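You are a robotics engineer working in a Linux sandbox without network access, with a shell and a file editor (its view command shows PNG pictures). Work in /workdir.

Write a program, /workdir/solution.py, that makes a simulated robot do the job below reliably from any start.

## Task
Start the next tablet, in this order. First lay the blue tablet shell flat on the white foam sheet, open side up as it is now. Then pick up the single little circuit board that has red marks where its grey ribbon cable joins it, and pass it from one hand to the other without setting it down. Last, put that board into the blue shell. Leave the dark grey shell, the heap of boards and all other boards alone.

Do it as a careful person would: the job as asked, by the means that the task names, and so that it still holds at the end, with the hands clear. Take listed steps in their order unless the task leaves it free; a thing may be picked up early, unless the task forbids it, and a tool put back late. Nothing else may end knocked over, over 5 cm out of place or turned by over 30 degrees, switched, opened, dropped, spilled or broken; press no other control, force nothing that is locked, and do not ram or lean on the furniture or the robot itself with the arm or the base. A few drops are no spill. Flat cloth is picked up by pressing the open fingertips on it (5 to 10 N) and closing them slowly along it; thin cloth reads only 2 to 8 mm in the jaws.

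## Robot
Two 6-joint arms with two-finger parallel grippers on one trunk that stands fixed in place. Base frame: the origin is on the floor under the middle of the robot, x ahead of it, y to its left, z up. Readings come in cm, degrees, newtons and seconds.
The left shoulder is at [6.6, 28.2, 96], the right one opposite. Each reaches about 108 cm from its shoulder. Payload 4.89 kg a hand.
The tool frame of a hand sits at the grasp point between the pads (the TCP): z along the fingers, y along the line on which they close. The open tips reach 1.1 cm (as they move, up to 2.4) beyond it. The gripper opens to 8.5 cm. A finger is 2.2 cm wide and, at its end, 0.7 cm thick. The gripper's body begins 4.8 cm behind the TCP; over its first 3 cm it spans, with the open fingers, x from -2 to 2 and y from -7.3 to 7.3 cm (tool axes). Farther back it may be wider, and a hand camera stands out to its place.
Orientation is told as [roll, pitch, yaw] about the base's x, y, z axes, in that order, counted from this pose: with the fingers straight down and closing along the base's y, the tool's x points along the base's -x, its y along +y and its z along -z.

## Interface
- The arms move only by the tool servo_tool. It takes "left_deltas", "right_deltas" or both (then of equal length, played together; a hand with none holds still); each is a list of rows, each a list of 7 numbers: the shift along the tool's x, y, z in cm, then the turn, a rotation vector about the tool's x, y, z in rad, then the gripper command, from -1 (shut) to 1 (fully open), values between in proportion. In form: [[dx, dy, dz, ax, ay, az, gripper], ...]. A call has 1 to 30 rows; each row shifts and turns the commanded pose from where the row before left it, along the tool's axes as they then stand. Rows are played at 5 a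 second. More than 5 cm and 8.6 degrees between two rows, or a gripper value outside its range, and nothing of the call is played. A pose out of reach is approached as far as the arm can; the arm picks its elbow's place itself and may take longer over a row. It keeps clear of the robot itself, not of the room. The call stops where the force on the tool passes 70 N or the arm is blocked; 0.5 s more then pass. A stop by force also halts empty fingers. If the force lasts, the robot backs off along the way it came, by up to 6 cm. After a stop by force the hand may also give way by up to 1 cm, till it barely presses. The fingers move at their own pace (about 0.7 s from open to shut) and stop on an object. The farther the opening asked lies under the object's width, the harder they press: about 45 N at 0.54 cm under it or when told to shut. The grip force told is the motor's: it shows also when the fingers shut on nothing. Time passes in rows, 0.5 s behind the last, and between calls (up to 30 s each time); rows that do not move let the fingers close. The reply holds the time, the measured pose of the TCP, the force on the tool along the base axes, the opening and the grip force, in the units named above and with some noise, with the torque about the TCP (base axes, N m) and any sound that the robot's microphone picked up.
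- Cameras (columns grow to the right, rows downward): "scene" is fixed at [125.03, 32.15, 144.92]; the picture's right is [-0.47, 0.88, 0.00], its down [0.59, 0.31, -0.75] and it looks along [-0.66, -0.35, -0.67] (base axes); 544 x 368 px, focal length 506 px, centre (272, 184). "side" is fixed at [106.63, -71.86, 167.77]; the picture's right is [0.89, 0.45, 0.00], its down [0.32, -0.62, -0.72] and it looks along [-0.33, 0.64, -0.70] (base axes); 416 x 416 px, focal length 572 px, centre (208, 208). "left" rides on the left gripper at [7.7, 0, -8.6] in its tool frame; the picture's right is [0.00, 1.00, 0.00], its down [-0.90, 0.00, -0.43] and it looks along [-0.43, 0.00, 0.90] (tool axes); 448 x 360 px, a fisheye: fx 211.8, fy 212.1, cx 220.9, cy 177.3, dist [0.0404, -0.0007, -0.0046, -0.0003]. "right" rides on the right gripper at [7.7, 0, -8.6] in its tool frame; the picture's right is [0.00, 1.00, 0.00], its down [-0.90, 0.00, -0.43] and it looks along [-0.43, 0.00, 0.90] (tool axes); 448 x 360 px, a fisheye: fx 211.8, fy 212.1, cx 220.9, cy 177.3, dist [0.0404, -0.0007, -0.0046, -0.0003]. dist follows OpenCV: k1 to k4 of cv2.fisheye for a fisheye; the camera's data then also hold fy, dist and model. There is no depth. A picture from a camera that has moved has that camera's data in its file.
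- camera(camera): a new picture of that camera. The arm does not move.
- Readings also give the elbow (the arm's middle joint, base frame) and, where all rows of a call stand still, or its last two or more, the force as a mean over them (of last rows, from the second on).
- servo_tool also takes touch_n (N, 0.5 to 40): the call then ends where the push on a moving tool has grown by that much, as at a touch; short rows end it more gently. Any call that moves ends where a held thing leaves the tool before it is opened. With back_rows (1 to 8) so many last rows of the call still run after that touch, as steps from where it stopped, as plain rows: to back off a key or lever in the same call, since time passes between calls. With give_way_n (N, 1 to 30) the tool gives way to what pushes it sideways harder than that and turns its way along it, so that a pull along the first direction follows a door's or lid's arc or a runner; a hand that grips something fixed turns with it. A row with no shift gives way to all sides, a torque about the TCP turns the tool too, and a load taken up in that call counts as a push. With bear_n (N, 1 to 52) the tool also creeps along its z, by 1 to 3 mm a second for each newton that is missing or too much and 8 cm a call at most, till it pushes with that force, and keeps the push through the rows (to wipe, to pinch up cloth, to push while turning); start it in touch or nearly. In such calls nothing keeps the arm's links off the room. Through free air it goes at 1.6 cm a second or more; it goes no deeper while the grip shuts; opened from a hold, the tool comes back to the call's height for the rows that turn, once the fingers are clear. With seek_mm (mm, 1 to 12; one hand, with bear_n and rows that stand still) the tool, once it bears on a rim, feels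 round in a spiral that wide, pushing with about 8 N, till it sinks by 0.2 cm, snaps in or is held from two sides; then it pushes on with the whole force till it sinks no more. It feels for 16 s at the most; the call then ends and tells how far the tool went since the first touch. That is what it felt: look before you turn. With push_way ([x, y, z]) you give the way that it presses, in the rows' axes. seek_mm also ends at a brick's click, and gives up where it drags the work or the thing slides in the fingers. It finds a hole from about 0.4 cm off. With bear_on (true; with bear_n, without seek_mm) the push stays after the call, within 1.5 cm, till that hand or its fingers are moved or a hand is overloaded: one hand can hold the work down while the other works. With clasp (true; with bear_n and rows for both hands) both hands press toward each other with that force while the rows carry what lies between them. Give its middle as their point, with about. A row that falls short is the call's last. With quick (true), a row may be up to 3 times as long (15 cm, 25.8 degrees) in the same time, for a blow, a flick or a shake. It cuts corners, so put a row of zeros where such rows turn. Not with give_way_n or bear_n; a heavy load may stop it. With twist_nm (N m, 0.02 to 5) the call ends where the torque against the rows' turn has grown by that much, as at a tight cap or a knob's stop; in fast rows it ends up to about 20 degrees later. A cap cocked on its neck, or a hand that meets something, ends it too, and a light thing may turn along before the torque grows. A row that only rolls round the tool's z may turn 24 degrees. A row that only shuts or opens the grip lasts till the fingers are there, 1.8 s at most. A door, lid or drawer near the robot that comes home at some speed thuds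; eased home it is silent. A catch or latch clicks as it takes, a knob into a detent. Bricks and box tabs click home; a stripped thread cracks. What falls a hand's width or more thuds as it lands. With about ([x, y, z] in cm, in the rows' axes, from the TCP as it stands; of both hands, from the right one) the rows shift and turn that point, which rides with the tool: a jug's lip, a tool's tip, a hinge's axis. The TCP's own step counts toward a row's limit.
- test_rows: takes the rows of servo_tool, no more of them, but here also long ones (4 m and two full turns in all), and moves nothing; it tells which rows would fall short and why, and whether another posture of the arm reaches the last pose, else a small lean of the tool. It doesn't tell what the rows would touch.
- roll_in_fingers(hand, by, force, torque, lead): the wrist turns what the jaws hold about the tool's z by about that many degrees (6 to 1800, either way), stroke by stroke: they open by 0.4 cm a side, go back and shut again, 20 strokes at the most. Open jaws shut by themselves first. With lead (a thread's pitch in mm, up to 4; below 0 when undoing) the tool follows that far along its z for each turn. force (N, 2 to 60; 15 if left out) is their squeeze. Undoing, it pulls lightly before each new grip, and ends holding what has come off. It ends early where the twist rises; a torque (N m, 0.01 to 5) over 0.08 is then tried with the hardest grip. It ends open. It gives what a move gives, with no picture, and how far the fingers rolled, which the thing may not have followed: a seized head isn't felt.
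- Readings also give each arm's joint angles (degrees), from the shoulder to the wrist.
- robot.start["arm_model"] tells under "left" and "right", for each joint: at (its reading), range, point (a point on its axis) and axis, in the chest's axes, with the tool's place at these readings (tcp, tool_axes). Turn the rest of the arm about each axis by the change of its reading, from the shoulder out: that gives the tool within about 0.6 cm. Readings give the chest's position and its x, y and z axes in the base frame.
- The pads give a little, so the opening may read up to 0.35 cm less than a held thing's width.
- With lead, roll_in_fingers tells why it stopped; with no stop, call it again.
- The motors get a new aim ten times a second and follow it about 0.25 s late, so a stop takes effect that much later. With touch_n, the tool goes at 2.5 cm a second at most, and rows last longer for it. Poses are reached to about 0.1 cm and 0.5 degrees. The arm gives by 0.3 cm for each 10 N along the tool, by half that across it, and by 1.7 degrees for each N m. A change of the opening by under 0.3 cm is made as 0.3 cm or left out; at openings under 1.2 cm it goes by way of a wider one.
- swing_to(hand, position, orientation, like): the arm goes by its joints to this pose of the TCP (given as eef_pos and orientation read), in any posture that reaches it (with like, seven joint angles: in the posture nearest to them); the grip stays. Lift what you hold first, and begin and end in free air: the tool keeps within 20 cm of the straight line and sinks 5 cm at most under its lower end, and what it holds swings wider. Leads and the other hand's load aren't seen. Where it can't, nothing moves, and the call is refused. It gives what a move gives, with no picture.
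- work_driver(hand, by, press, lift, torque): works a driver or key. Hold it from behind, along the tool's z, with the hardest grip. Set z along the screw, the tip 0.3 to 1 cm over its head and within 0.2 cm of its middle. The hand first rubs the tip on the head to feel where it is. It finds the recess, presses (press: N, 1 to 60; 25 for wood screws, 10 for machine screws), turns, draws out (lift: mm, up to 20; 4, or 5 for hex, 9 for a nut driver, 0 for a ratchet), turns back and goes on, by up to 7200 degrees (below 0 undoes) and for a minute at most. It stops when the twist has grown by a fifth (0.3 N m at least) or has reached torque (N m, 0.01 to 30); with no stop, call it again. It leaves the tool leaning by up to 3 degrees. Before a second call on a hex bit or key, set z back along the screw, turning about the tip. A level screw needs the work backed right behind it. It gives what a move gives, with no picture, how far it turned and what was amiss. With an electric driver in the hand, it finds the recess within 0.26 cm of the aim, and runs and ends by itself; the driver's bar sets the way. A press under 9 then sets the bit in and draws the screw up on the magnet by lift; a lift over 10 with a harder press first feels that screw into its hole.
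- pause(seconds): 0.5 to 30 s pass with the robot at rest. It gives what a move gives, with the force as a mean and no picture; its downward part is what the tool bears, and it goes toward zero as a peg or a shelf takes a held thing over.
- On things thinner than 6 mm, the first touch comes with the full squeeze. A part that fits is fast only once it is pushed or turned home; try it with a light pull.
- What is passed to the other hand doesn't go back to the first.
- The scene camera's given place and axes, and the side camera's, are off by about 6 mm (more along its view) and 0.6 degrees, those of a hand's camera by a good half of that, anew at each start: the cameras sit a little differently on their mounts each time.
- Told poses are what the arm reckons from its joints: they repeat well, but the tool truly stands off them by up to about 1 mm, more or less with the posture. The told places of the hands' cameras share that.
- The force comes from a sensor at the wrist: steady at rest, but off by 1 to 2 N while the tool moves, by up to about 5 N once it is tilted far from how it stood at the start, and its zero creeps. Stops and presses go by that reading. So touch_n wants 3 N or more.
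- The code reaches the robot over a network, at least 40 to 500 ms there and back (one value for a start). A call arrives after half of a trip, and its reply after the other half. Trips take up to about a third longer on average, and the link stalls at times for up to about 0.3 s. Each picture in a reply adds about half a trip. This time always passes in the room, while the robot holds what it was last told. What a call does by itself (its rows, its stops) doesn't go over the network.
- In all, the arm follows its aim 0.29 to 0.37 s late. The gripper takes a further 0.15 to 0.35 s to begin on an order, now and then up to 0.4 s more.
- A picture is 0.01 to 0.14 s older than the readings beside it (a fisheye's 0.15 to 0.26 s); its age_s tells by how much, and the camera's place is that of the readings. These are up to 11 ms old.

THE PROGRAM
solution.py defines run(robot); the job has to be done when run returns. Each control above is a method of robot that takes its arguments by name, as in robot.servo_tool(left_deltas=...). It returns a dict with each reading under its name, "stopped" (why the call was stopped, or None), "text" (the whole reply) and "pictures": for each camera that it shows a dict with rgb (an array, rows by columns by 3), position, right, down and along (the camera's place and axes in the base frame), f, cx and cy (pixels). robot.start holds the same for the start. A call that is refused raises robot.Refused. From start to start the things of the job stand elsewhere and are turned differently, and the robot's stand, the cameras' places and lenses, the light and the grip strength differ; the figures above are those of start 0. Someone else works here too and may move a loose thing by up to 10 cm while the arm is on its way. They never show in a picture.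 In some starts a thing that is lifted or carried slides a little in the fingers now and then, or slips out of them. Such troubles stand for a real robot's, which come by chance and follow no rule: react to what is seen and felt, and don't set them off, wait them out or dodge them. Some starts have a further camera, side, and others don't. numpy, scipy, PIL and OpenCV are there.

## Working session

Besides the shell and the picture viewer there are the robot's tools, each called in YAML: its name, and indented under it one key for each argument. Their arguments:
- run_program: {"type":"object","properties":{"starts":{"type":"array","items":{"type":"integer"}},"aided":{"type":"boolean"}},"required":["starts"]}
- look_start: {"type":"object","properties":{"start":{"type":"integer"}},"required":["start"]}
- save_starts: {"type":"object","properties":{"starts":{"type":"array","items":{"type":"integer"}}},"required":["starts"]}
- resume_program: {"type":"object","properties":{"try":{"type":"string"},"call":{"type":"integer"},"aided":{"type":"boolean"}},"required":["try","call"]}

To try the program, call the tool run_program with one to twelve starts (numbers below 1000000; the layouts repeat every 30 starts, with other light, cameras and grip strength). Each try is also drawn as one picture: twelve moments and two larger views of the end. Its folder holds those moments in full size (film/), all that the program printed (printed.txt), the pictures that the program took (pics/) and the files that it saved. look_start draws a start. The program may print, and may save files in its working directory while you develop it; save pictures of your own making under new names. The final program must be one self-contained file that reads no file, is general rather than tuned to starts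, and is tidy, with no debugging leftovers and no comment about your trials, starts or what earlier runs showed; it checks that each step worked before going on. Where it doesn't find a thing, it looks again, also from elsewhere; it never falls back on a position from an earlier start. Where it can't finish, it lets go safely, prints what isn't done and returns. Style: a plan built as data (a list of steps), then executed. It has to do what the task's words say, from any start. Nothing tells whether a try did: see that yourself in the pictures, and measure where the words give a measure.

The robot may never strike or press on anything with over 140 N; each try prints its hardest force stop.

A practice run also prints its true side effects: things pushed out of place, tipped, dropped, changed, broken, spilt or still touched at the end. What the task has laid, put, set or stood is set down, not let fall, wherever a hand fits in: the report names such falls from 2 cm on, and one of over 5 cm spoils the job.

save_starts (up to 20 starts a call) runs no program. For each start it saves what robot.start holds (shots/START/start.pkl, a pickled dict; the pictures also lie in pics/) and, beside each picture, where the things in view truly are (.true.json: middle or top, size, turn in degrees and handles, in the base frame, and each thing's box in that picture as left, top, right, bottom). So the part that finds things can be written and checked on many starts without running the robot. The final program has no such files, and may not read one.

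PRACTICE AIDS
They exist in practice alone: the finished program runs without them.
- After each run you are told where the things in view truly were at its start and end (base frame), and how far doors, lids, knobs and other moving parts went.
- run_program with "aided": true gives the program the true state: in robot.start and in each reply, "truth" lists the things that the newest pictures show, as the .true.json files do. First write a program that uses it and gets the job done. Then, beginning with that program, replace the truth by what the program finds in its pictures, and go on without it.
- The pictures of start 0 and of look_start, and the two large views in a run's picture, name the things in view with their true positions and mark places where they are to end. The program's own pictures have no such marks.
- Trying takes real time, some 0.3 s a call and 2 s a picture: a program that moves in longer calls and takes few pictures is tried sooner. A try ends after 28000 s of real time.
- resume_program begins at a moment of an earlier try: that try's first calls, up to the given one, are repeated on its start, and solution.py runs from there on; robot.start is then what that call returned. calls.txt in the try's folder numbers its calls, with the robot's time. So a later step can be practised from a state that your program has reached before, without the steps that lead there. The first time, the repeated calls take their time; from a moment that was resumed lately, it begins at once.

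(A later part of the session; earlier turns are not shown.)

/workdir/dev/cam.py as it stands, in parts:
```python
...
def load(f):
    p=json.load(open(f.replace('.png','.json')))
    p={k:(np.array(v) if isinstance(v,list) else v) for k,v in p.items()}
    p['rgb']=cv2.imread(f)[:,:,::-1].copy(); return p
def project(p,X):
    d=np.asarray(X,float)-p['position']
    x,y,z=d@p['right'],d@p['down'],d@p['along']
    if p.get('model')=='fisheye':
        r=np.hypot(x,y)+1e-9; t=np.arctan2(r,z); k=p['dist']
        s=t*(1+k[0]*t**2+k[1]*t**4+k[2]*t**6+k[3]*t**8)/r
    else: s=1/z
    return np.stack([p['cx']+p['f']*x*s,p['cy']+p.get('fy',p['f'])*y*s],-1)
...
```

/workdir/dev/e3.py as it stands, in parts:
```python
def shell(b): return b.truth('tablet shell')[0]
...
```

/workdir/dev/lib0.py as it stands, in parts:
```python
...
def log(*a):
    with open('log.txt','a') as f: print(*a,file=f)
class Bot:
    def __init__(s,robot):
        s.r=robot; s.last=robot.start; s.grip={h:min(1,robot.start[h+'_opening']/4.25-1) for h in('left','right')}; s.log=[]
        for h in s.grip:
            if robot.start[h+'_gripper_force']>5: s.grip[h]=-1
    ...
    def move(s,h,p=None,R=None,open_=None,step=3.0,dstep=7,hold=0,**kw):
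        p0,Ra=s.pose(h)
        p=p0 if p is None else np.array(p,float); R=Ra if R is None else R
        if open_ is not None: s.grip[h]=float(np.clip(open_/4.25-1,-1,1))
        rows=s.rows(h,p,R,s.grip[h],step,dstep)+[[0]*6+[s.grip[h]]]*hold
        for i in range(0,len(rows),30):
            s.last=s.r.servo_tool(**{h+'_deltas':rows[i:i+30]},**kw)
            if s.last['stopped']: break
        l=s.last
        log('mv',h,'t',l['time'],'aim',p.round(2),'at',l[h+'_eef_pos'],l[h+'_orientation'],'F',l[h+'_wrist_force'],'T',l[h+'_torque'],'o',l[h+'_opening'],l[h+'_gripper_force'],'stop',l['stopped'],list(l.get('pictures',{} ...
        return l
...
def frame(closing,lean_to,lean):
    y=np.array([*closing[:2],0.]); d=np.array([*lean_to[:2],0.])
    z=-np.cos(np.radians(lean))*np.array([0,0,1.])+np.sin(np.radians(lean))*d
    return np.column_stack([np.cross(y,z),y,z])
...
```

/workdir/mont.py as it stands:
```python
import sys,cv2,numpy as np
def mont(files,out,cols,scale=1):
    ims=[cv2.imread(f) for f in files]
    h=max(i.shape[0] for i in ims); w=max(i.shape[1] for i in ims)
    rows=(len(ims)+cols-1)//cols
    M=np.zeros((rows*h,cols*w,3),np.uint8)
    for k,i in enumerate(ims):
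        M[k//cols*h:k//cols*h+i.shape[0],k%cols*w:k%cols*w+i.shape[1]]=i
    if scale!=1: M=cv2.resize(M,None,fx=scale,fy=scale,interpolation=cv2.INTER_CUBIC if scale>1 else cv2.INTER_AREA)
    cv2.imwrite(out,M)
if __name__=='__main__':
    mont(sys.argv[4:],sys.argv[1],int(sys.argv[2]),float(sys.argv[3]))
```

View /workdir/v/a.png

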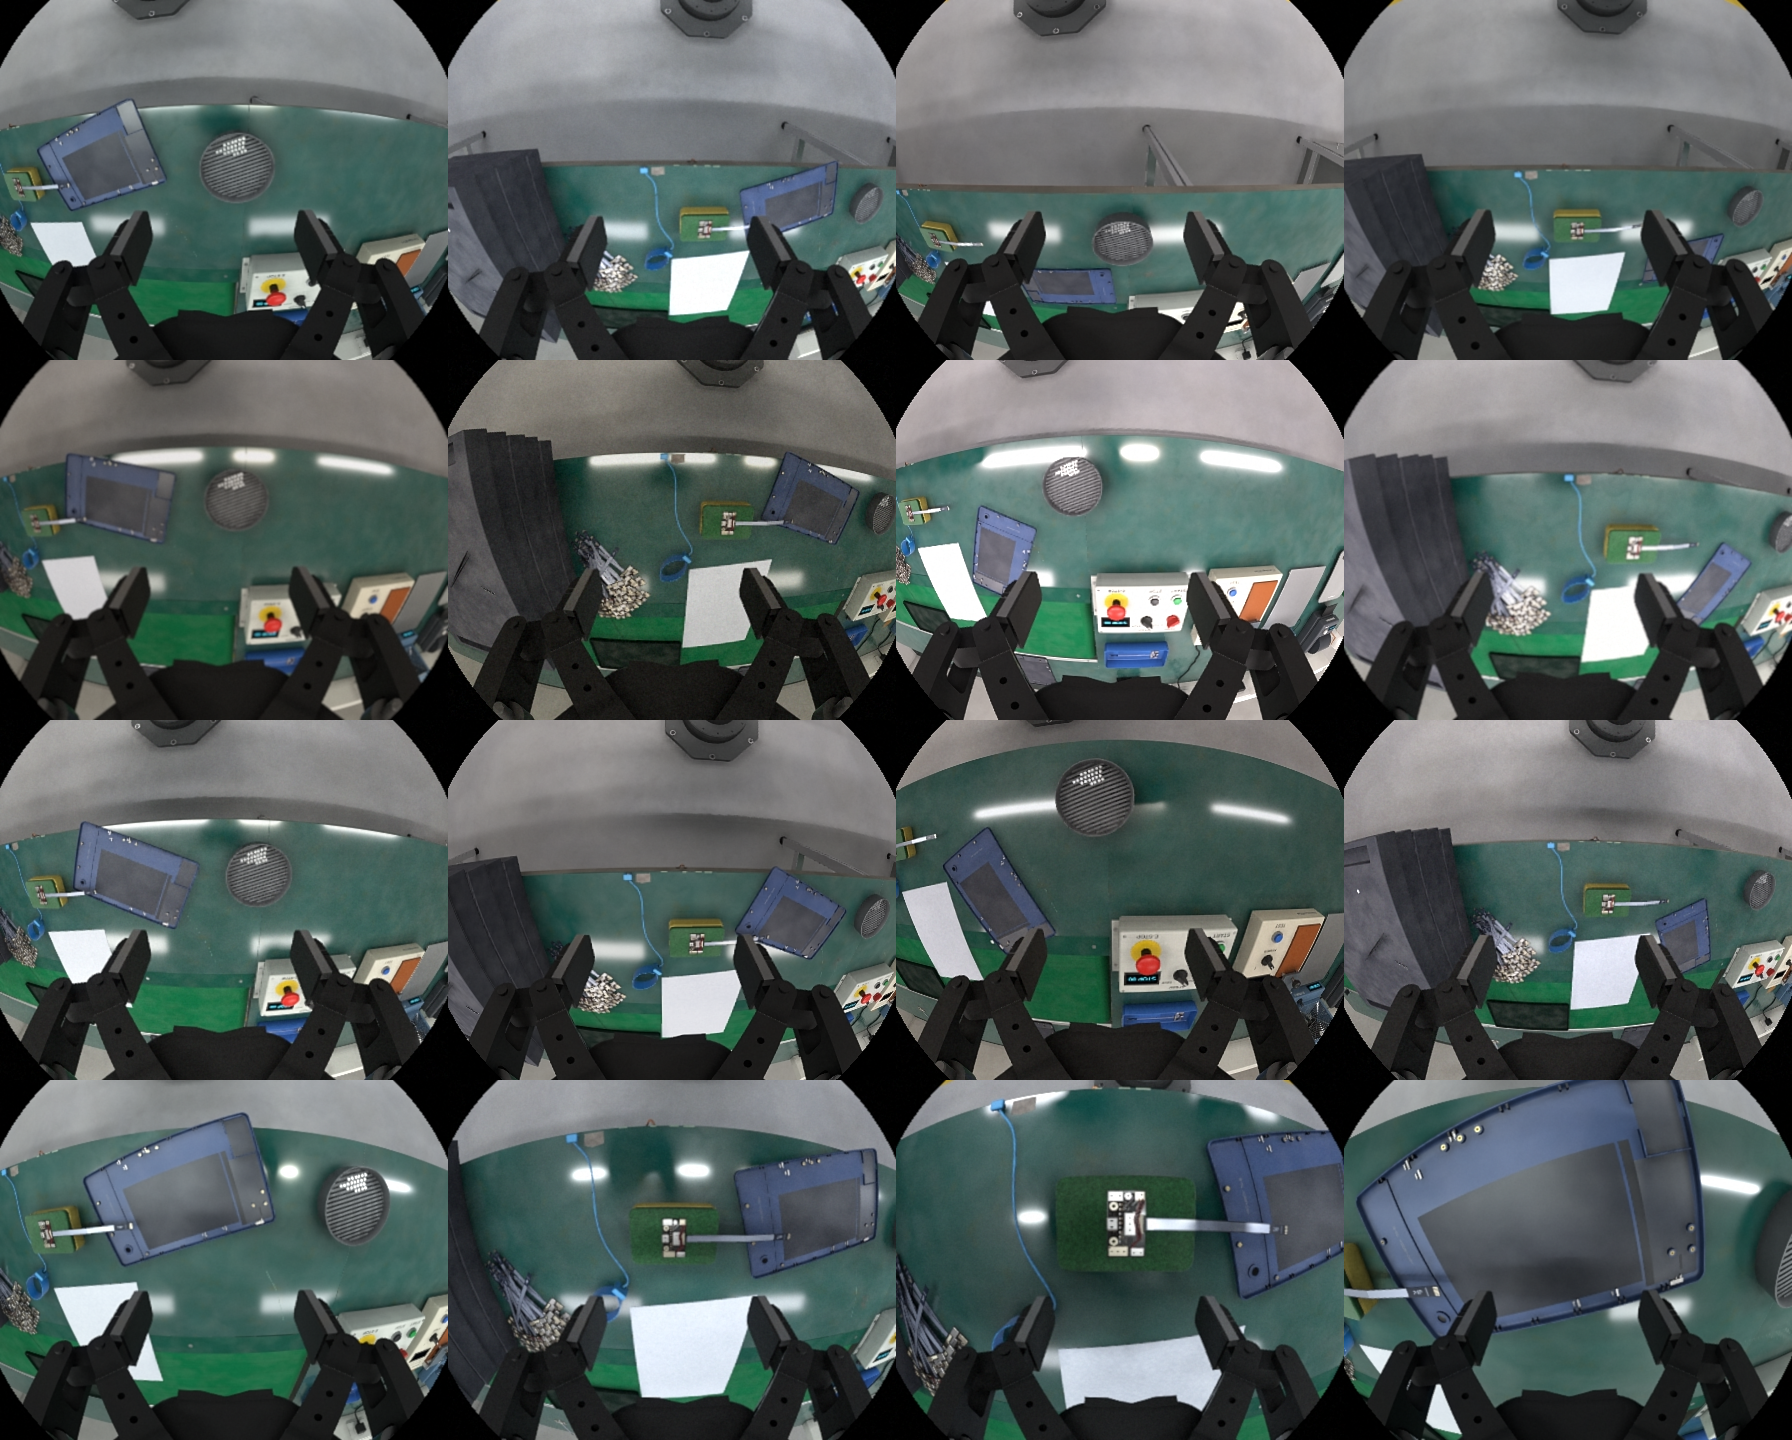

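```bash
cd /workdir; mkdir -p src; cat > src/a_geometry.py <<'EOF'
"""Start the next tablet: shell onto the foam, board from hand to hand, board into the shell.

Lengths are in cm, angles in degrees, poses are 4x4 matrices in the base frame.
"""
from collections import namedtuple

import cv2
import numpy as np
from scipy import ndimage
from scipy.spatial.transform import Rotation

# ---------------------------------------------------------------- geometry

BENCH_Z = 76.0
DOWN = np.diag([-1.0, 1.0, -1.0, 1.0])


class Setback(Exception):
    """A step did not come out as it should."""


def pose(x=0.0, y=0.0, z=0.0, yaw=0.0, pitch=0.0, roll=0.0):
    """A pose, or an array of poses if the arguments are arrays."""
    values = np.stack(np.broadcast_arrays(x, y, z, roll, pitch, yaw), -1).astype(float)
    flat = values.reshape(-1, 6)
    result = np.tile(np.eye(4), (len(flat), 1, 1))
    result[:, :3, :3] = Rotation.from_euler("xyz", flat[:, 3:], degrees=True).as_matrix()
    result[:, :3, 3] = flat[:, :3]
    return result.reshape(values.shape[:-1] + (4, 4))


def place_of(frame):
    return frame[..., :3, 3]


def yaw_of(frame):
    return np.degrees(np.arctan2(frame[..., 1, 0], frame[..., 0, 0]))


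def tilt_of(frame):
    return np.degrees(np.arccos(np.clip(frame[..., 2, 2], -1, 1)))


def wrap(angle, period=360):
    return (angle + period / 2) % period - period / 2


def between(first, second):
    """The second pose as seen from the first."""
    return np.linalg.inv(first) @ second


def apply(frame, points):
    """Points (n x 3) given in a frame, or in each of many frames, in base coordinates."""
    return np.asarray(points, float) @ np.swapaxes(frame[..., :3, :3], -1, -2) + frame[..., None, :3, 3]


def difference(first, second):
    """Distance and angle from one pose to another."""
    step = between(first, second)
    return np.linalg.norm(place_of(step)), np.degrees(Rotation.from_matrix(step[:3, :3]).magnitude())


def blend(first, second, share):
    step = between(first, second)
    part = pose(*(share * place_of(step)))
    part[:3, :3] = Rotation.from_rotvec(share * Rotation.from_matrix(step[:3, :3]).as_rotvec()).as_matrix()
    return first @ part


def raised(frame, height):
    return pose(z=height) @ frame


def box_distance(points, low, high):
    """Distance of points from a box along the axes; negative inside."""
    excess = np.maximum(np.asarray(low) - points, points - np.asarray(high))
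    return np.linalg.norm(np.maximum(excess, 0), axis=-1) + np.minimum(excess.max(-1), 0)


# ---------------------------------------------------------------- the arms' reach and room

SIDE = {"left": 1, "right": -1}
ARM_BASE = np.array([6.0, 42.0, 96.0])
WRIST_TO_TCP, WRIST_LINK, WRIST_OFFSET = 24.2, 10.0, 13.4
MAX_SPAN, MAX_SPIN = 80.0, 168.0
HAND_CAMERA = np.array([7.7, 0.0, -8.6])
HAND_BALLS = np.array([[7.7, 0, -8.6, 2.2], [-4.8, 0, -9.0, 2.6], [0, 4.5, -6.0, 2.4], [0, -4.5, -6.0, 2.4],
                       [0, 0, -10.0, 4.2], [0, 0, -17.0, 4.5]])
JOINT_RADIUS = 6.5
Posture = namedtuple("Posture", "span heading spin joints")


def tip_reach(opening):
    """How far the fingertips stand beyond the TCP; they swing on an arc as they close."""
    link = 5.715
    return 2.4 - link + np.sqrt(link ** 2 - (opening / 2 - 0.6) ** 2)


def posture(hand, tool):
    """The arm's stretch, heading, last joint and wrist joints' places for tool poses."""
    side = SIDE[hand]
    base = ARM_BASE * [1, side, 1]
    wrist = place_of(tool) - WRIST_TO_TCP * tool[..., :3, 2]
    x, y = wrist[..., 0] - base[0], wrist[..., 1] - base[1]
    heading = np.arctan2(y, x) + side * np.arcsin(np.minimum(WRIST_OFFSET / np.hypot(x, y), 1))
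    across = np.stack([-np.sin(heading), np.cos(heading), np.zeros_like(heading)], -1)
    link = np.cross(tool[..., :3, 2], across)
    link /= np.linalg.norm(link, axis=-1, keepdims=True)
    inner = wrist - WRIST_LINK * link
    outer = inner + side * WRIST_OFFSET * across
    spin = np.arctan2(-(link * tool[..., :3, 1]).sum(-1), -(link * tool[..., :3, 0]).sum(-1))
    return Posture(np.linalg.norm(outer - base, axis=-1), np.degrees(heading), np.degrees(spin),
                   np.stack([wrist, inner, outer], -2))


def leeway(hand, tool, obstacles=()):
    """The least of the arm's reserves in reach, wrist turn and room; negative if a pose is unfit."""
    arm = posture(hand, tool)
    centres = np.concatenate([apply(tool, HAND_BALLS[:, :3]), arm.joints], -2)
    radii = np.append(HAND_BALLS[:, 3], [JOINT_RADIUS] * 3)
    reserves = [MAX_SPAN - arm.span, (MAX_SPIN - np.abs(arm.spin)) / 5,
                (centres[..., 2] - radii).min(-1) - BENCH_Z - 3.5]
    reserves += [(box_distance(centres, low, high) - radii).min(-1) for low, high in obstacles]
    return np.min(reserves, axis=0)


def sweep(hand, start, end, count):
    """Poses on a straight way from start to end, turning the way that the wrist's range allows."""
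    def split(tool):
        axis = np.cross([0, 0, -1], tool[:3, 2])
        lean = axis / np.sinc(np.arccos(np.clip(-tool[2, 2], -1, 1)) / np.pi)
        yaw = yaw_of(Rotation.from_rotvec(-lean).as_matrix() @ (tool @ DOWN)[:3, :3])
        arm = posture(hand, tool)
        unwound = arm.heading + arm.spin
        return np.concatenate([place_of(tool), [unwound + wrap(yaw - unwound)], lean])

    values = np.linspace(split(start), split(end), count + 1)[1:]
    poses = pose(*values[:, :4].T) @ DOWN
    poses[:, :3, :3] = Rotation.from_rotvec(values[:, 4:]).as_matrix() @ poses[:, :3, :3]
    return poses


EOF
cat > dev/t_kin.py <<'EOF'
import sys,pickle; exec(open('src/a_geometry.py').read())
for s in (0,8,27):
    st=pickle.load(open(f'shots/{s}/start.pkl','rb'))
    for h in SIDE:
        r,p,y=st[h+'_orientation']; T=pose(*st[h+'_eef_pos'],y,p,r)@DOWN
        a=posture(h,T); print(h,a.span,a.heading,a.spin,st[h+'_joint angles'],a.joints.round(1).tolist(),np.array(st['arm_model'][h]['point'][4:])+[0,0,96])
        for yy in (60,-100):
            a=posture(h,pose(*st[h+'_eef_pos'],yy)@DOWN); print('  yaw',yy,a.heading+a.spin)
A=pose(66,-11,95,0)@DOWN; B=pose(72,-11,85,180,10,20)@DOWN
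P=sweep('right',A,B,6); print(posture('right',P).spin, difference(P[-1],B))
EOF
python3 dev/t_kin.py; grep -n "\[.*\] \[.*\]$" runs/009_start4/log.txt | head -5; grep -B1 -A1 "^\[" runs/009_start4/log.txt | cut -c1-200
```

```text
left 54.62189947840296 2.5987020983734954 -2.5987020983734954 [-2.6, 15.3, 0.0, 96.2, 111.6, 90.0, -2.6] [[64.2, 31.2, 122.6], [54.3, 30.8, 122.6], [53.7, 44.2, 122.6]] [[ 53.65  43.48 122.6 ]
 [ 54.23  30.79 122.6 ]
 [ 64.23  31.24 112.61]]
  yaw 60 59.99999999999999
  yaw -100 -100.0
right 51.87146935706959 12.969793678435863 -12.969793678435863 [13.0, 5.5, 0.0, 101.2, 106.8, 90.0, 13.0] [[53.3, -17.4, 127.0], [43.5, -19.6, 127.0], [46.5, -32.7, 127.0]] [[ 46.4  -31.96 126.99]
 [ 43.55 -19.59 126.99]
 [ 53.3  -17.34 116.99]]
  yaw 60 59.999999999999986
  yaw -100 -100.0
left 62.32191902318573 11.77230596663554 -11.77230596663554 [-11.8, 16.7, 0.0, 80.6, 97.4, 90.0, -11.8] [[68.6, 41.4, 131.7], [58.8, 39.3, 131.7], [56.0, 52.4, 131.7]] [[ 56.17  51.75 131.67]
 [ 58.77  39.32 131.67]
 [ 68.56  41.36 121.67]]
  yaw 60 59.99999999999999
  yaw -100 -100.0
right 56.98525618096308 5.345396323562275 -5.345396323562275 [5.4, 14.3, 0.0, 91.6, 105.9, 90.0, 5.4] [[62.7, -23.2, 126.5], [52.7, -24.2, 126.5], [54.0, -37.5, 126.5]] [[ 53.9  -36.8  126.47]
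 [ 52.71 -24.15 126.47]
 [ 62.66 -23.22 116.47]]
  yaw 60 59.99999999999999
  yaw -100 -100.00000000000001
left 61.86674548235306 6.5157993362300575 -6.5157993362300575 [-6.5, 21.7, 0.0, 81.6, 103.3, 90.0, -6.5] [[70.9, 35.9, 126.5], [61.0, 34.8, 126.5], [59.5, 48.1, 126.5]] [[ 59.56  47.42 126.49]
 [ 61.01  34.81 126.49]
 [ 70.94  35.94 116.48]]
  yaw 60 59.999999999999986
  yaw -100 -100.0
right 62.80274886388076 0.396347153219112 -0.39634715321911196 [0.4, 26.3, 0.0, 79.6, 106.0, 90.0, 0.4] [[72.4, -28.1, 123.3], [62.5, -28.2, 123.3], [62.5, -41.6, 123.3]] [[ 62.55 -40.88 123.34]
 [ 62.46 -28.19 123.34]
 [ 72.46 -28.11 113.34]]
  yaw 60 59.999999999999986
  yaw -100 -100.0
[ 12.75715577  41.45368741  70.20319647  98.99944294 127.8366364
 156.70932558] (np.float64(1.5888218580782548e-14), np.float64(4.68517232836481e-15))
1:BOARD  [([67.0, -16.0, 79.4], 90.0, 0, [79.2, 79.5])] [[67.0, -16.0, 77.6]] [-8.6, 2.0] o 8.53 8.53 z 105.01 F [0.0, 0.0, 0.0] [0.0, 0.0, 0.0]
2:mv right t 3.4 aim [ 66. -16.  95.] at [66.01, -15.98, 94.97] [-0.2, -0.1, 90.1] F [0.1, -0.3, -0.5] T [0.02, 0.03, -0.01] o 8.53 0.1 stop None []
3:mv right t 6.8 aim [ 68.95 -16.    84.11] at [68.96, -16.03, 84.07] [0.1, -0.4, 179.7] F [0.7, 0.2, -0.2] T [-0.02, 0.1, 0.02] o 3.6 0.0 stop None []
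4:mv right t 9.4 aim [ 68.95 -16.    81.11] at [69.03, -15.94, 81.25] [0.1, 0.2, -179.9] F [0.1, -0.8, 2.6] T [0.11, 0.0, 0.02] o 3.6 0.2 stop None []
5:mv right t 11.8 aim [ 69.03 -15.94  81.25] at [68.98, -15.93, 81.27] [0.1, 0.0, -179.9] F [0.5, -0.4, 3.1] T [0.0, -0.03, 0.02] o 2.52 34.4 stop None []
mv left t 26.3 aim [78.59 -8.3  95.63] at [78.66, -8.3, 95.78] [-29.1, 39.4, 95.8] F [-0.3, 0.6, 0.2] T [-0.07, -0.01, 0.0] o 4.25 0.1 stop None []
[21.7, 44.3, 0.0, 78.9, 168.7, 74.5, 134.6] [-1.8, 54.4, 0.0, 67.0, 128.7, 57.7, -119.5]
mv left t 32.6 aim [ 83.41 -12.82  84.53] at [83.42, -12.77, 84.54] [-29.1, 39.4, 95.7] F [0.1, 0.3, 0.5] T [-0.01, 0.06, 0.0] o 4.25 0.1 stop None []
--
BOARD B in [([86.5, -15.8, 80.4], 24.0, 35, [78.9, 82.0])] [[67.0, -16.2, 77.6]] [9.2, 23.1] o 2.48 4.25 z 81.3 F [-0.8, 0.5, 0.7] [0.0, 0.6, 0.7]
[24.0, 65.6, 0.0, 58.0, 169.1, 76.0, 136.4] [-1.8, 54.4, 0.0, 67.0, 128.7, 57.7, -119.5]
mv left t 38.4 aim [ 85.01 -14.31  82.52] at [84.99, -14.31, 82.5] [-28.4, 39.3, 96.1] F [-1.4, -0.2, 0.2] T [-0.05, 0.04, 0.02] o 2.48 34.8 stop None []
```

```bash
cd /workdir; python3 mont.py v/a.png 3 1.4 runs/009_start4/pics/{009_right,013_right,020_left,023_right,031_left}.png runs/004_start0/pics/012_right.png
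```

```text
(no output)
```

View /workdir/v/a.png

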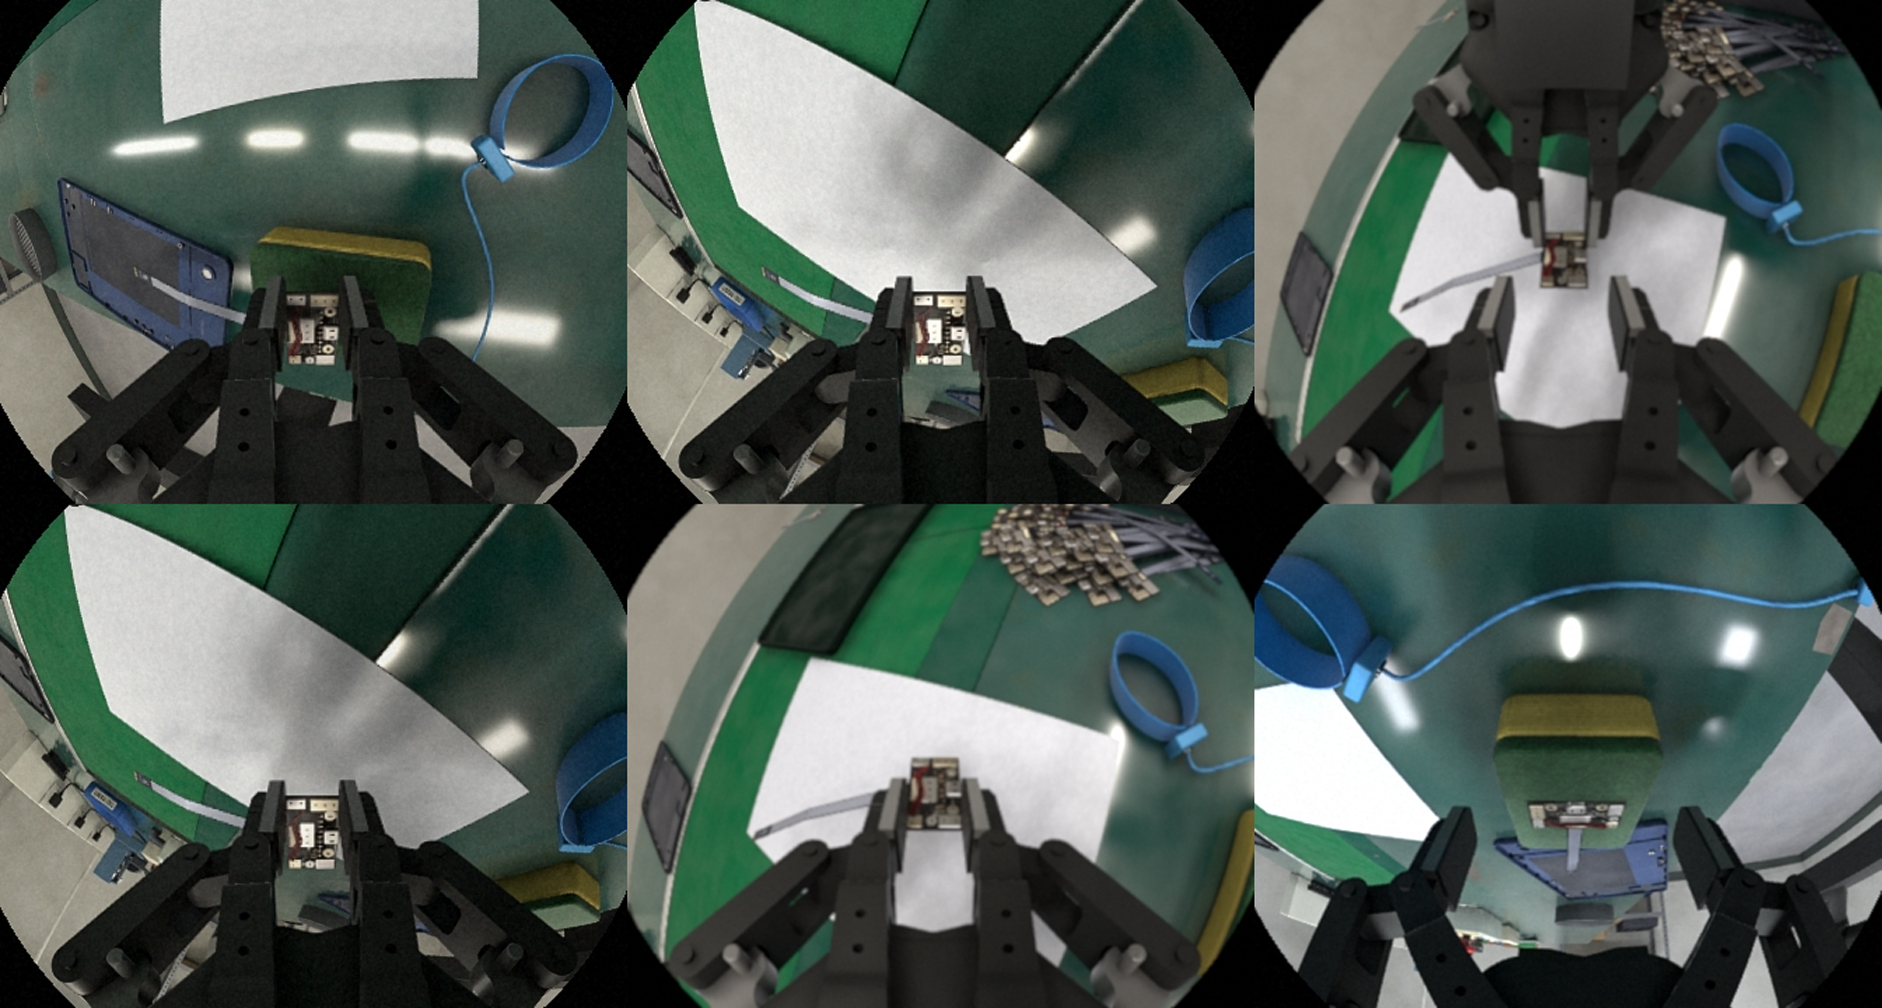

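```bash
cd /workdir; cat > src/b_vision.py <<'EOF'
# ---------------------------------------------------------------- what the things look like

def blueness(rgb):
    return np.clip(np.log((rgb[..., 2] + 8) / (rgb[..., 1] + 8)), -0.2, 0.7)


def greenness(rgb):
    return np.log((rgb[..., 1] + 8) / (rgb[..., 0] + 8))


def whiteness(rgb):
    return np.log(rgb.min(-1) + 30)


def brightness(rgb):
    return np.log(rgb.mean(-1) + 60)


def redness(rgb):
    return np.log((rgb[..., 0] + 8) / (rgb[..., 1:].max(-1) + 8))


def grid(low, high, step):
    """Points of the plane z = 0, indexed [x, y]."""
    x, y = np.meshgrid(*(np.arange(a, b + step / 2, step) for a, b in zip(low, high)), indexing="ij")
    return np.stack([x, y, np.zeros_like(x)], -1)


def patch(points, x, y):
    return box_distance(points[..., :2], (x[0], y[0]), (x[1], y[1])) <= 0


def disc(points, centre, radius):
    return np.linalg.norm(points[..., :2] - centre, axis=-1) <= radius


FOAM_HALF, FOAM_SKEW = np.array([14.25, 9.35]), np.array([[1.0, 0.025], [0.112, 1.0]])
SHELL_HALF = np.array([7.3, 11.8])
BOARD_HALF = np.array([1.3, 2.2])
RIBBON_TIP = 14.5


def draw_foam(points):
    """A white, slightly skew sheet, long along x; only its border counts, as the shell may lie on it."""
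    edge = box_distance(points[..., :2] @ FOAM_SKEW / np.linalg.det(FOAM_SKEW), -FOAM_HALF, FOAM_HALF)
    return edge < 0, np.abs(edge) < 1.5


def draw_shell(points):
    """Blue, long along y, with a grey plate in the middle and a grey end toward -y."""
    edge = box_distance(points[..., :2], 0.8 - SHELL_HALF, SHELL_HALF - 0.8) - 0.8
    grey = (patch(points, (-6.1, 3.35), (-7.1, 6.55)) | patch(points, (-6.6, 2.1), (-11.4, -7.4))
            | patch(points, (2.1, 7.0), (-11.4, -8.7)) | patch(points, (2.1, 3.35), (-7.9, -7.4)))
    return np.where(grey, 0.35, edge < 0), edge < 1.5


def draw_board(points):
    """A dark board with bright parts, long along y; its ribbon leaves toward +x."""
    parts = [((-1.22, 0.1), (-2.12, -1.48)), ((0.28, 1.15), (-2.12, -1.58)), ((-1.27, -0.62), (-0.4, 0.4)),
             ((-0.15, 0.55), (-0.75, 0.72)), ((-1.22, -0.24), (1.5, 2.12)), ((0.52, 1.15), (1.55, 2.12))]
    rings = [(-0.85, 1.15), (-0.85, -1.15), (0.08, 1.83)]
    ribbon = patch(points, (1.3, 4.0), (-0.4, 0.4))
    bright = np.any([patch(points, *part) for part in parts] + [disc(points, ring, 0.28) for ring in rings], 0)
    values = bright + 0.5 * patch(points, (0.85, 1.1), (-0.6, 0.6)) + 0.9 * ribbon
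    weights = np.where(patch(points, (-1.3, 1.3), (-2.2, 2.2)), 1, 0.3 * patch(points, (-1.8, 4.0), (-2.7, 2.7)))
    return values, weights


def draw_marks(points):
    """The red line across the board where its ribbon joins it."""
    line = np.interp(points[..., 1], (-1.5, -0.9, 0.3, 1.6), (0.3, 0.8, 0.62, 1.0))
    return (np.abs(points[..., 0] - line) < 0.15) & (np.abs(points[..., 1]) < 1.5), patch(points, (-1.2, 1.2), (-2, 2))


class Pattern:
    """The look of a flat thing in one picture feature, on a grid in the thing's own frame."""

    def __init__(self, draw, feature, radius, step, contrast):
        self.feature, self.step, self.contrast = feature, step, contrast
        self.points = grid((-radius, -radius), (radius, radius), step)
        fine = [draw(self.points + shift) for shift in grid((-step / 3,) * 2, (step / 3,) * 2, step / 3).reshape(-1, 3)]
        self.values, self.weights = np.mean(np.array(fine, np.float32), 0)


FOAM = Pattern(draw_foam, whiteness, 20.0, 0.25, 0.25)
SHELL = Pattern(draw_shell, blueness, 15.5, 0.25, 0.06)
BOARD = Pattern(draw_board, brightness, 5.0, 0.1, 0.1)
MARKS = Pattern(draw_marks, redness, 2.5, 0.1, 0.03)
FOAM_Z, SHELL_Z = BENCH_Z + 0.05, BENCH_Z + 0.35
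BOARD_ON_SPONGE_Z, BOARD_THICKNESS = BENCH_Z + 3.5, 0.3


# ---------------------------------------------------------------- finding them in pictures

class View:
    """A picture. One from a hand's camera also knows the fingers and the mount's error in tool axes."""

    def __init__(self, picture, tool=None, opening=None, mount=None):
        self.lens, self.tool, self.opening, self.mount = picture, tool, opening, mount
        self.rgb = np.asarray(picture["rgb"], np.float32)
        self.axes = np.column_stack([picture[name] for name in ("right", "down", "along")])
        self.features = {}

    def origin(self):
        return np.asarray(self.lens["position"]) + (0 if self.tool is None else self.tool[:3, :3] @ self.mount)

    def pixels(self, points):
        x, y, z = ((points - self.origin()) @ self.axes).T
        lens = self.lens
        if lens.get("model") == "fisheye":
            radius = np.hypot(x, y) + 1e-9
            angle = np.arctan2(radius, z)
            scale = angle * np.polyval([*lens["dist"][::-1], 1], angle ** 2) / radius
        else:
            scale = 1 / np.maximum(z, 1e-3)
        return np.array([lens["cy"] + lens.get("fy", lens["f"]) * y * scale, lens["cx"] + lens["f"] * x * scale])

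    def sample(self, feature, points):
        if feature not in self.features:
            self.features[feature] = feature(self.rgb)
        return ndimage.map_coordinates(self.features[feature], self.pixels(points), order=1, mode="nearest")

    def sees(self, points):
        """Which points lie in the picture and not behind the camera's own gripper."""
        rows, columns = self.pixels(points)
        height, width = self.rgb.shape[:2]
        seen = (rows > 1) & (rows < height - 2) & (columns > 1) & (columns < width - 2)
        if self.tool is None:
            return seen
        seen &= np.hypot(rows - self.lens["cy"], columns - self.lens["cx"]) < 0.5 * width
        eye = HAND_CAMERA + self.mount
        rays = apply(np.linalg.inv(self.tool), points) - eye
        rays[:, 1] = np.abs(rays[:, 1] + eye[1])
        eye[1] = 0
        inner, tip = self.opening / 2, tip_reach(self.opening)
        for low, high in [((-1.4, inner - 0.1, -6), (1.4, inner + 1.3, tip + 0.3)),
                          ((-2.0, inner - 0.8, -9), (2.0, inner + 3.6, tip - 3.6)),
                          ((-2.2, min(inner, 2.2) - 1, -12), (2.2, 8, tip - 6.5)),
                          ((-3.8, -1, -12), (3.8, 4.5, -7.6))]:
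            shares = np.sort([(low - eye) / (rays + 1e-9), (high - eye) / (rays + 1e-9)], 0)
            seen &= shares[0].max(-1) > np.minimum(shares[1].min(-1), 1)
        return seen


def top_views(views, feature, points):
    """A feature of each view laid out on a grid of points; NaN where the view does not show them."""
    flat = points.reshape(-1, 3)
    layers = [np.where(view.sees(flat), view.sample(feature, flat), np.nan) for view in views]
    return np.ma.masked_invalid(np.reshape(layers, (len(views),) + points.shape[:2]))


def search(pattern, views, low, high, z, count=1, coarse=2):
    """The poses in a level rectangle where the views, taken together, look most like the pattern."""
    step = coarse * pattern.step
    border = len(pattern.values) // 2 * pattern.step
    points = grid(np.subtract(low, border), np.add(high, border), step) + [0, 0, z]
    merged = np.ma.median(top_views(views, pattern.feature, points), 0)
    if not merged.count():
        return []
    image = ndimage.gaussian_filter(merged.filled(np.ma.median(merged)), 0.6).astype(np.float32)
    yaws = np.arange(0, 360, 6)
    smooth = ndimage.gaussian_filter(pattern.values, 0.7 * coarse)
    scores = []
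    for yaw in yaws:
        values, weights = (ndimage.rotate(layer, yaw, reshape=False, order=1)[::coarse, ::coarse]
                           for layer in (smooth, pattern.weights))
        weights = weights / weights.sum()
        values = values - (weights * values).sum()
        mean, square, product = (cv2.matchTemplate(a, b, cv2.TM_CCORR) for a, b in
                                 ((image, weights), (image ** 2, weights), (image, weights * values)))
        spread = np.maximum(square - mean ** 2, 0) + pattern.contrast ** 2
        scores.append(product / np.sqrt(spread * (weights * values ** 2).sum()))
    best, turn = np.max(scores, 0), np.argmax(scores, 0)
    peaks = np.argwhere(best == ndimage.maximum_filter(best, int(border / step)))
    peaks = sorted(map(tuple, peaks), key=lambda peak: -best[peak])[:count]
    return [pose(*(np.asarray(low) + step * np.array(peak)), z, yaws[turn[peak]]) for peak in peaks]


Sighting = namedtuple("Sighting", "pose score seen")
LYING = (3.0, 3.0, 0, 15.0, 0, 0)


def mismatch(pattern, view, frame, weights, blur):
    """The weighted difference of picture and pattern, both blurred and brought to unit contrast."""
    used = weights > 0
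    picture = np.zeros_like(weights)
    picture[used] = view.sample(pattern.feature, apply(frame, pattern.points[used]))
    cover = cv2.GaussianBlur(weights, (0, 0), blur)[used]
    share = weights[used] / weights.sum()
    layers = []
    for layer, floor in ((picture, pattern.contrast / 3), (pattern.values, 0.02)):
        layer = cv2.GaussianBlur(layer * weights, (0, 0), blur)[used] / cover
        layer = layer - share @ layer
        layers.append(layer / np.sqrt(share @ layer ** 2 + floor ** 2))
    return layers[0] - layers[1], share @ (layers[0] * layers[1])


def fit(pattern, views, guess, freedom=LYING, mount=None, blurs=(3.0, 1.5)):
    """Move the pattern from a guess till it matches the views best.

    freedom tells how far each of x, y, z, yaw, pitch and roll may be expected to change, in the
    thing's own frame. A camera mount that is given is adjusted along, in place.
    """
    spreads = np.append(freedom, [0 if mount is None else 0.5] * 3)
    free = np.flatnonzero(spreads)
    steps = np.array([0.02] * 3 + [0.3] * 3 + [0.02] * 3)
    state = np.append(np.zeros(6), np.zeros(3) if mount is None else mount)

    def compare(values, shown, blur):
        if mount is not None:
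            mount[:] = values[6:]
        results = [mismatch(pattern, view, guess @ pose(*values[:6]), weights, blur) for view, weights in shown]
        return np.concatenate([result[0] for result in results]), [result[1] for result in results]

    for blur in blurs:
        points = apply(guess @ pose(*state[:6]), pattern.points.reshape(-1, 3))
        shown = [(view, pattern.weights * view.sees(points).reshape(pattern.weights.shape)) for view in views]
        shown = [(view, weights) for view, weights in shown if weights.sum() > 0.2 * pattern.weights.sum()]
        if not shown:
            return Sighting(guess, 0.0, 0.0)
        weight = np.concatenate([weights[weights > 0] for _, weights in shown]) / blur ** 2
        for _ in range(8):
            error = compare(state, shown, blur)[0]
            slopes = np.array([(compare(state + steps * np.eye(9)[i], shown, blur)[0] - error) / steps[i] for i in free])
            trusted = slopes * weight / (1 + (error / 0.7) ** 2)
            prior = 1 / spreads[free] ** 2
            change = np.linalg.solve(trusted @ slopes.T + np.diag(prior), trusted @ error + prior * state[free])
            state[free] -= change
            if np.all(np.abs(change) < steps[free] / 2):
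                break
    scores = compare(state, shown, blurs[-1])[1]
    seen = [weights.sum() / pattern.weights.sum() for _, weights in shown]
    return Sighting(guess @ pose(*state[:6]), np.average(scores, weights=seen), max(seen))


EOF
cat > dev/common.py <<'EOF'
import sys,pickle,json,glob,time,os
for f in sorted(glob.glob('/workdir/src/[a-e]_*.py')): exec(compile(open(f).read(),f,'exec'))
np.set_printoptions(precision=2,suppress=True,linewidth=200)
def start(s):
    st=pickle.load(open(f'/workdir/shots/{s}/start.pkl','rb'))
    T={}
    for f in sorted(glob.glob(f'/workdir/shots/{s}/pics/*.true.json')):
        d=json.load(open(f)); d=d if isinstance(d,list) else d.get('things',d)
        for t in d: T.setdefault(t['name'],t)
    V={}
    for c,p in st['pictures'].items():
        if c in SIDE:
            r,pi,y=st[c+'_orientation']; V[c]=View(p,pose(*st[c+'_eef_pos'],y,pi,r)@DOWN,st[c+'_opening'],np.zeros(3))
        else: V[c]=View(p)
    return st,V,T
def hand_view(f,opening):
    p=json.load(open(f.replace('.png','.json'))); p={k:(np.array(v) if isinstance(v,list) else v) for k,v in p.items()}
    p['rgb']=cv2.imread(f)[:,:,::-1].copy()
    A=np.column_stack([p['right'],p['down'],p['along']]); 
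    a=np.arctan2(.4307,.9025); C=np.column_stack([[0,1,0],[-np.cos(a),0,-np.sin(a)],[-np.sin(a),0,np.cos(a)]])
    T=np.eye(4); T[:3,:3]=A@C.T; T[:3,3]=p['position']-T[:3,:3]@HAND_CAMERA
    return View(p,T,opening,np.zeros(3))
def masked(v):
    h,w=v.rgb.shape[:2]; r,c=np.mgrid[:h,:w]; x=(c-v.lens['cx'])/v.lens['f']; y=(r-v.lens['cy'])/v.lens['f']; t=np.hypot(x,y)+1e-9; th=t/(1+.04*t*t)
    d=np.stack([x/t*np.sin(th),y/t*np.sin(th),np.cos(th)],-1)@v.axes.T
    m=v.sees((v.origin()+30*d).reshape(-1,3)).reshape(h,w)
    im=v.rgb.copy(); im[~m,0]+=70; return np.clip(im,0,255).astype(np.uint8)[:,:,::-1]
def err(P,t): return np.array([*(P[:2,3]-t['centre'][:2]),wrap(yaw_of(P)-(t.get('yaw') or 0))])
def sheet(ims,cols,out='/workdir/v/a.png',scale=1):
    h=max(i.shape[0] for i in ims); w=max(i.shape[1] for i in ims); M=np.zeros(((len(ims)+cols-1)//cols*h,cols*w,3),np.uint8)
    for k,i in enumerate(ims): M[k//cols*h:k//cols*h+i.shape[0],k%cols*w:k%cols*w+i.shape[1]]=i if i.ndim==3 else i[...,None]
    cv2.imwrite(out,cv2.resize(M,None,fx=scale,fy=scale,interpolation=cv2.INTER_CUBIC if scale>1 else cv2.INTER_AREA))
EOF
cat > dev/t_vis.py <<'EOF'
exec(open('/workdir/dev/common.py').read())
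ims=[masked(start(s)[1][c]) for s,c in((0,'left'),(8,'left'),(12,'right'),(25,'right'))]+[masked(hand_view('runs/009_start4/pics/'+f,o)) for f,o in(('009_right.png',2.5),('020_left.png',4.25),('031_left.png',2.5),('039_left.png',3.8))]
sheet(ims,4)
for s in range(30):
    st,V,T=start(s); t0=time.time(); v=list(V.values())
    f=fit(FOAM,v,search(FOAM,v,(75,-30),(120,20),FOAM_Z)[0]); t1=time.time()
    g=search(SHELL,v,(50,-25),(110,35),SHELL_Z)[0]; t2=time.time(); sh=fit(SHELL,v,g); t3=time.time()
    e=err(f.pose,T['foam sheet']); e[2]=wrap(e[2],180)
    print(s,'foam',e,round(f.score,2),'shell',err(g,T['tablet shell']),err(sh.pose,T['tablet shell']),round(sh.score,2),np.diff([t0,t1,t2,t3]))
EOF
python3 dev/t_vis.py
```

```text
0 foam [-0.37  0.8   0.52] 0.85 shell [-0.5  1.   1. ] [-0.47  1.06  0.26] 0.83 [0.38 0.16 0.11]
1 foam [ 0.2  -0.12  0.39] 0.75 shell [-0.3 -0.5  1. ] [-0.25 -0.75 -0.82] 0.75 [0.36 0.16 0.15]
2 foam [-0.24  0.21  0.04] 0.68 shell [-0.3 -0.3 -2. ] [-0.2  -0.17  0.  ] 0.77 [0.4  0.14 0.18]
3 foam [ 0.28  0.04 -0.02] 0.92 shell [ 0.3  0.1 -2. ] [0.34 0.04 0.52] 0.89 [0.37 0.15 0.09]
4 foam [-0.54  0.12  1.04] 0.86 shell [-0.4 -0.3 -3. ] [-0.37 -0.36 -0.3 ] 0.84 [0.33 0.14 0.15]
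5 foam [-0.74 -0.12 -0.15] 0.76 shell [-0.4 -0.7  2. ] [-0.5  -0.8  -0.04] 0.76 [0.38 0.14 0.14]
6 foam [-2.66 -1.64 -0.55] 0.46 shell [-0.4 -0.9  2. ] [-0.37 -0.79  1.25] 0.76 [0.42 0.15 0.12]
7 foam [ 0.25 -0.43  0.11] 0.64 shell [ 0.2 -0.4 -2. ] [ 0.54 -0.08  0.17] 0.8 [0.37 0.15 0.15]
8 foam [-0.89 -0.83  0.14] 0.88 shell [-0.9 -0.8  0. ] [-0.81 -0.88 -0.58] 0.87 [0.36 0.14 0.13]
9 foam [-0.41  0.16  0.02] 0.82 shell [-0.4  0.4 -1. ] [-0.22  0.22 -0.02] 0.87 [0.36 0.13 0.12]
10 foam [-0.37 -0.37  0.35] 0.79 shell [-0.2 -0.6  4. ] [-0.3  -0.45  1.18] 0.89 [0.35 0.13 0.12]
11 foam [-0.47  0.2   0.27] 0.8 shell [-0.3  0.2 -2. ] [-0.21  0.08  0.04] 0.88 [0.35 0.13 0.11]
12 foam [-0.41 -0.7   0.41] 0.75 shell [-0.2 -0.6 -1. ] [-0.2  -0.58 -0.27] 0.87 [0.34 0.13 0.09]
13 foam [ 0.23  0.31 -0.11] 0.81 shell [0.6 0.1 3. ] [0.36 0.26 0.18] 0.86 [0.33 0.13 0.11]
14 foam [-0.03 -0.31  0.58] 0.8 shell [0.2 0.1 3. ] [-0.06 -0.09  1.05] 0.79 [0.34 0.13 0.12]
15 foam [-0.07  0.07  2.2 ] 0.68 shell [-0.1 -0.6 -1. ] [-0.07 -0.27 -0.05] 0.86 [0.33 0.13 0.11]
16 foam [-0.31 -1.28  0.89] 0.58 shell [-0.4 -0.5  2. ] [-0.18 -0.51  0.39] 0.81 [0.36 0.13 0.1 ]
17 foam [-0.84 -0.19 -0.23] 0.8 shell [-0.5 -0.6  4. ] [-0.44 -0.35  0.97] 0.85 [0.36 0.13 0.1 ]
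18 foam [-0.66 -0.23  0.18] 0.89 shell [ 0.4 -0.3  1. ] [ 0.12 -0.26 -0.44] 0.89 [0.31 0.13 0.11]
19 foam [-0.39 -0.43  0.57] 0.86 shell [-0.7 -0.4 -2. ] [-0.79 -0.37 -0.3 ] 0.9 [0.31 0.13 0.09]
20 foam [-0.54  0.28  1.32] 0.63 shell [ 0.3 -0.4  2. ] [ 0.01 -0.19  0.99] 0.78 [0.32 0.13 0.11]
21 foam [-0.19 -0.77  0.21] 0.68 shell [-0.5 -0.5  2. ] [-0.16 -0.55 -0.51] 0.77 [0.31 0.12 0.1 ]
22 foam [-0.5  -0.32  0.21] 0.66 shell [-0.1  0.1  1. ] [ 0.09 -0.29  0.31] 0.78 [0.31 0.12 0.16]
23 foam [-4.62 -0.35  0.06] 0.58 shell [-0.5 -0.3  1. ] [-0.33 -0.45  0.59] 0.88 [0.3  0.12 0.12]
24 foam [-0.36 -0.36  0.46] 0.9 shell [ 0.  -0.1  2. ] [-0.05 -0.26 -0.54] 0.85 [0.3  0.14 0.13]
25 foam [-0.26  0.03  0.55] 0.75 shell [-0.6 -0.4 -2. ] [-0.42 -0.08  0.32] 0.81 [0.36 0.14 0.12]
26 foam [0.27 0.09 1.05] 0.68 shell [0.  0.1 0. ] [ 0.12 -0.1   0.86] 0.83 [0.36 0.14 0.13]
27 foam [-0.33  0.16  0.25] 0.78 shell [ 0.  -0.1  1. ] [-0.07  0.14  0.64] 0.9 [0.34 0.14 0.13]
28 foam [-0.18  0.16  1.13] 0.9 shell [-0.1 -0.2 -3. ] [-0.19 -0.13 -1.33] 0.87 [0.34 0.14 0.13]
29 foam [-0.28  0.22  0.37] 0.79 shell [ 0.1 -0.3  0. ] [ 0.24 -0.1   0.34] 0.76 [0.36 0.14 0.15]
```

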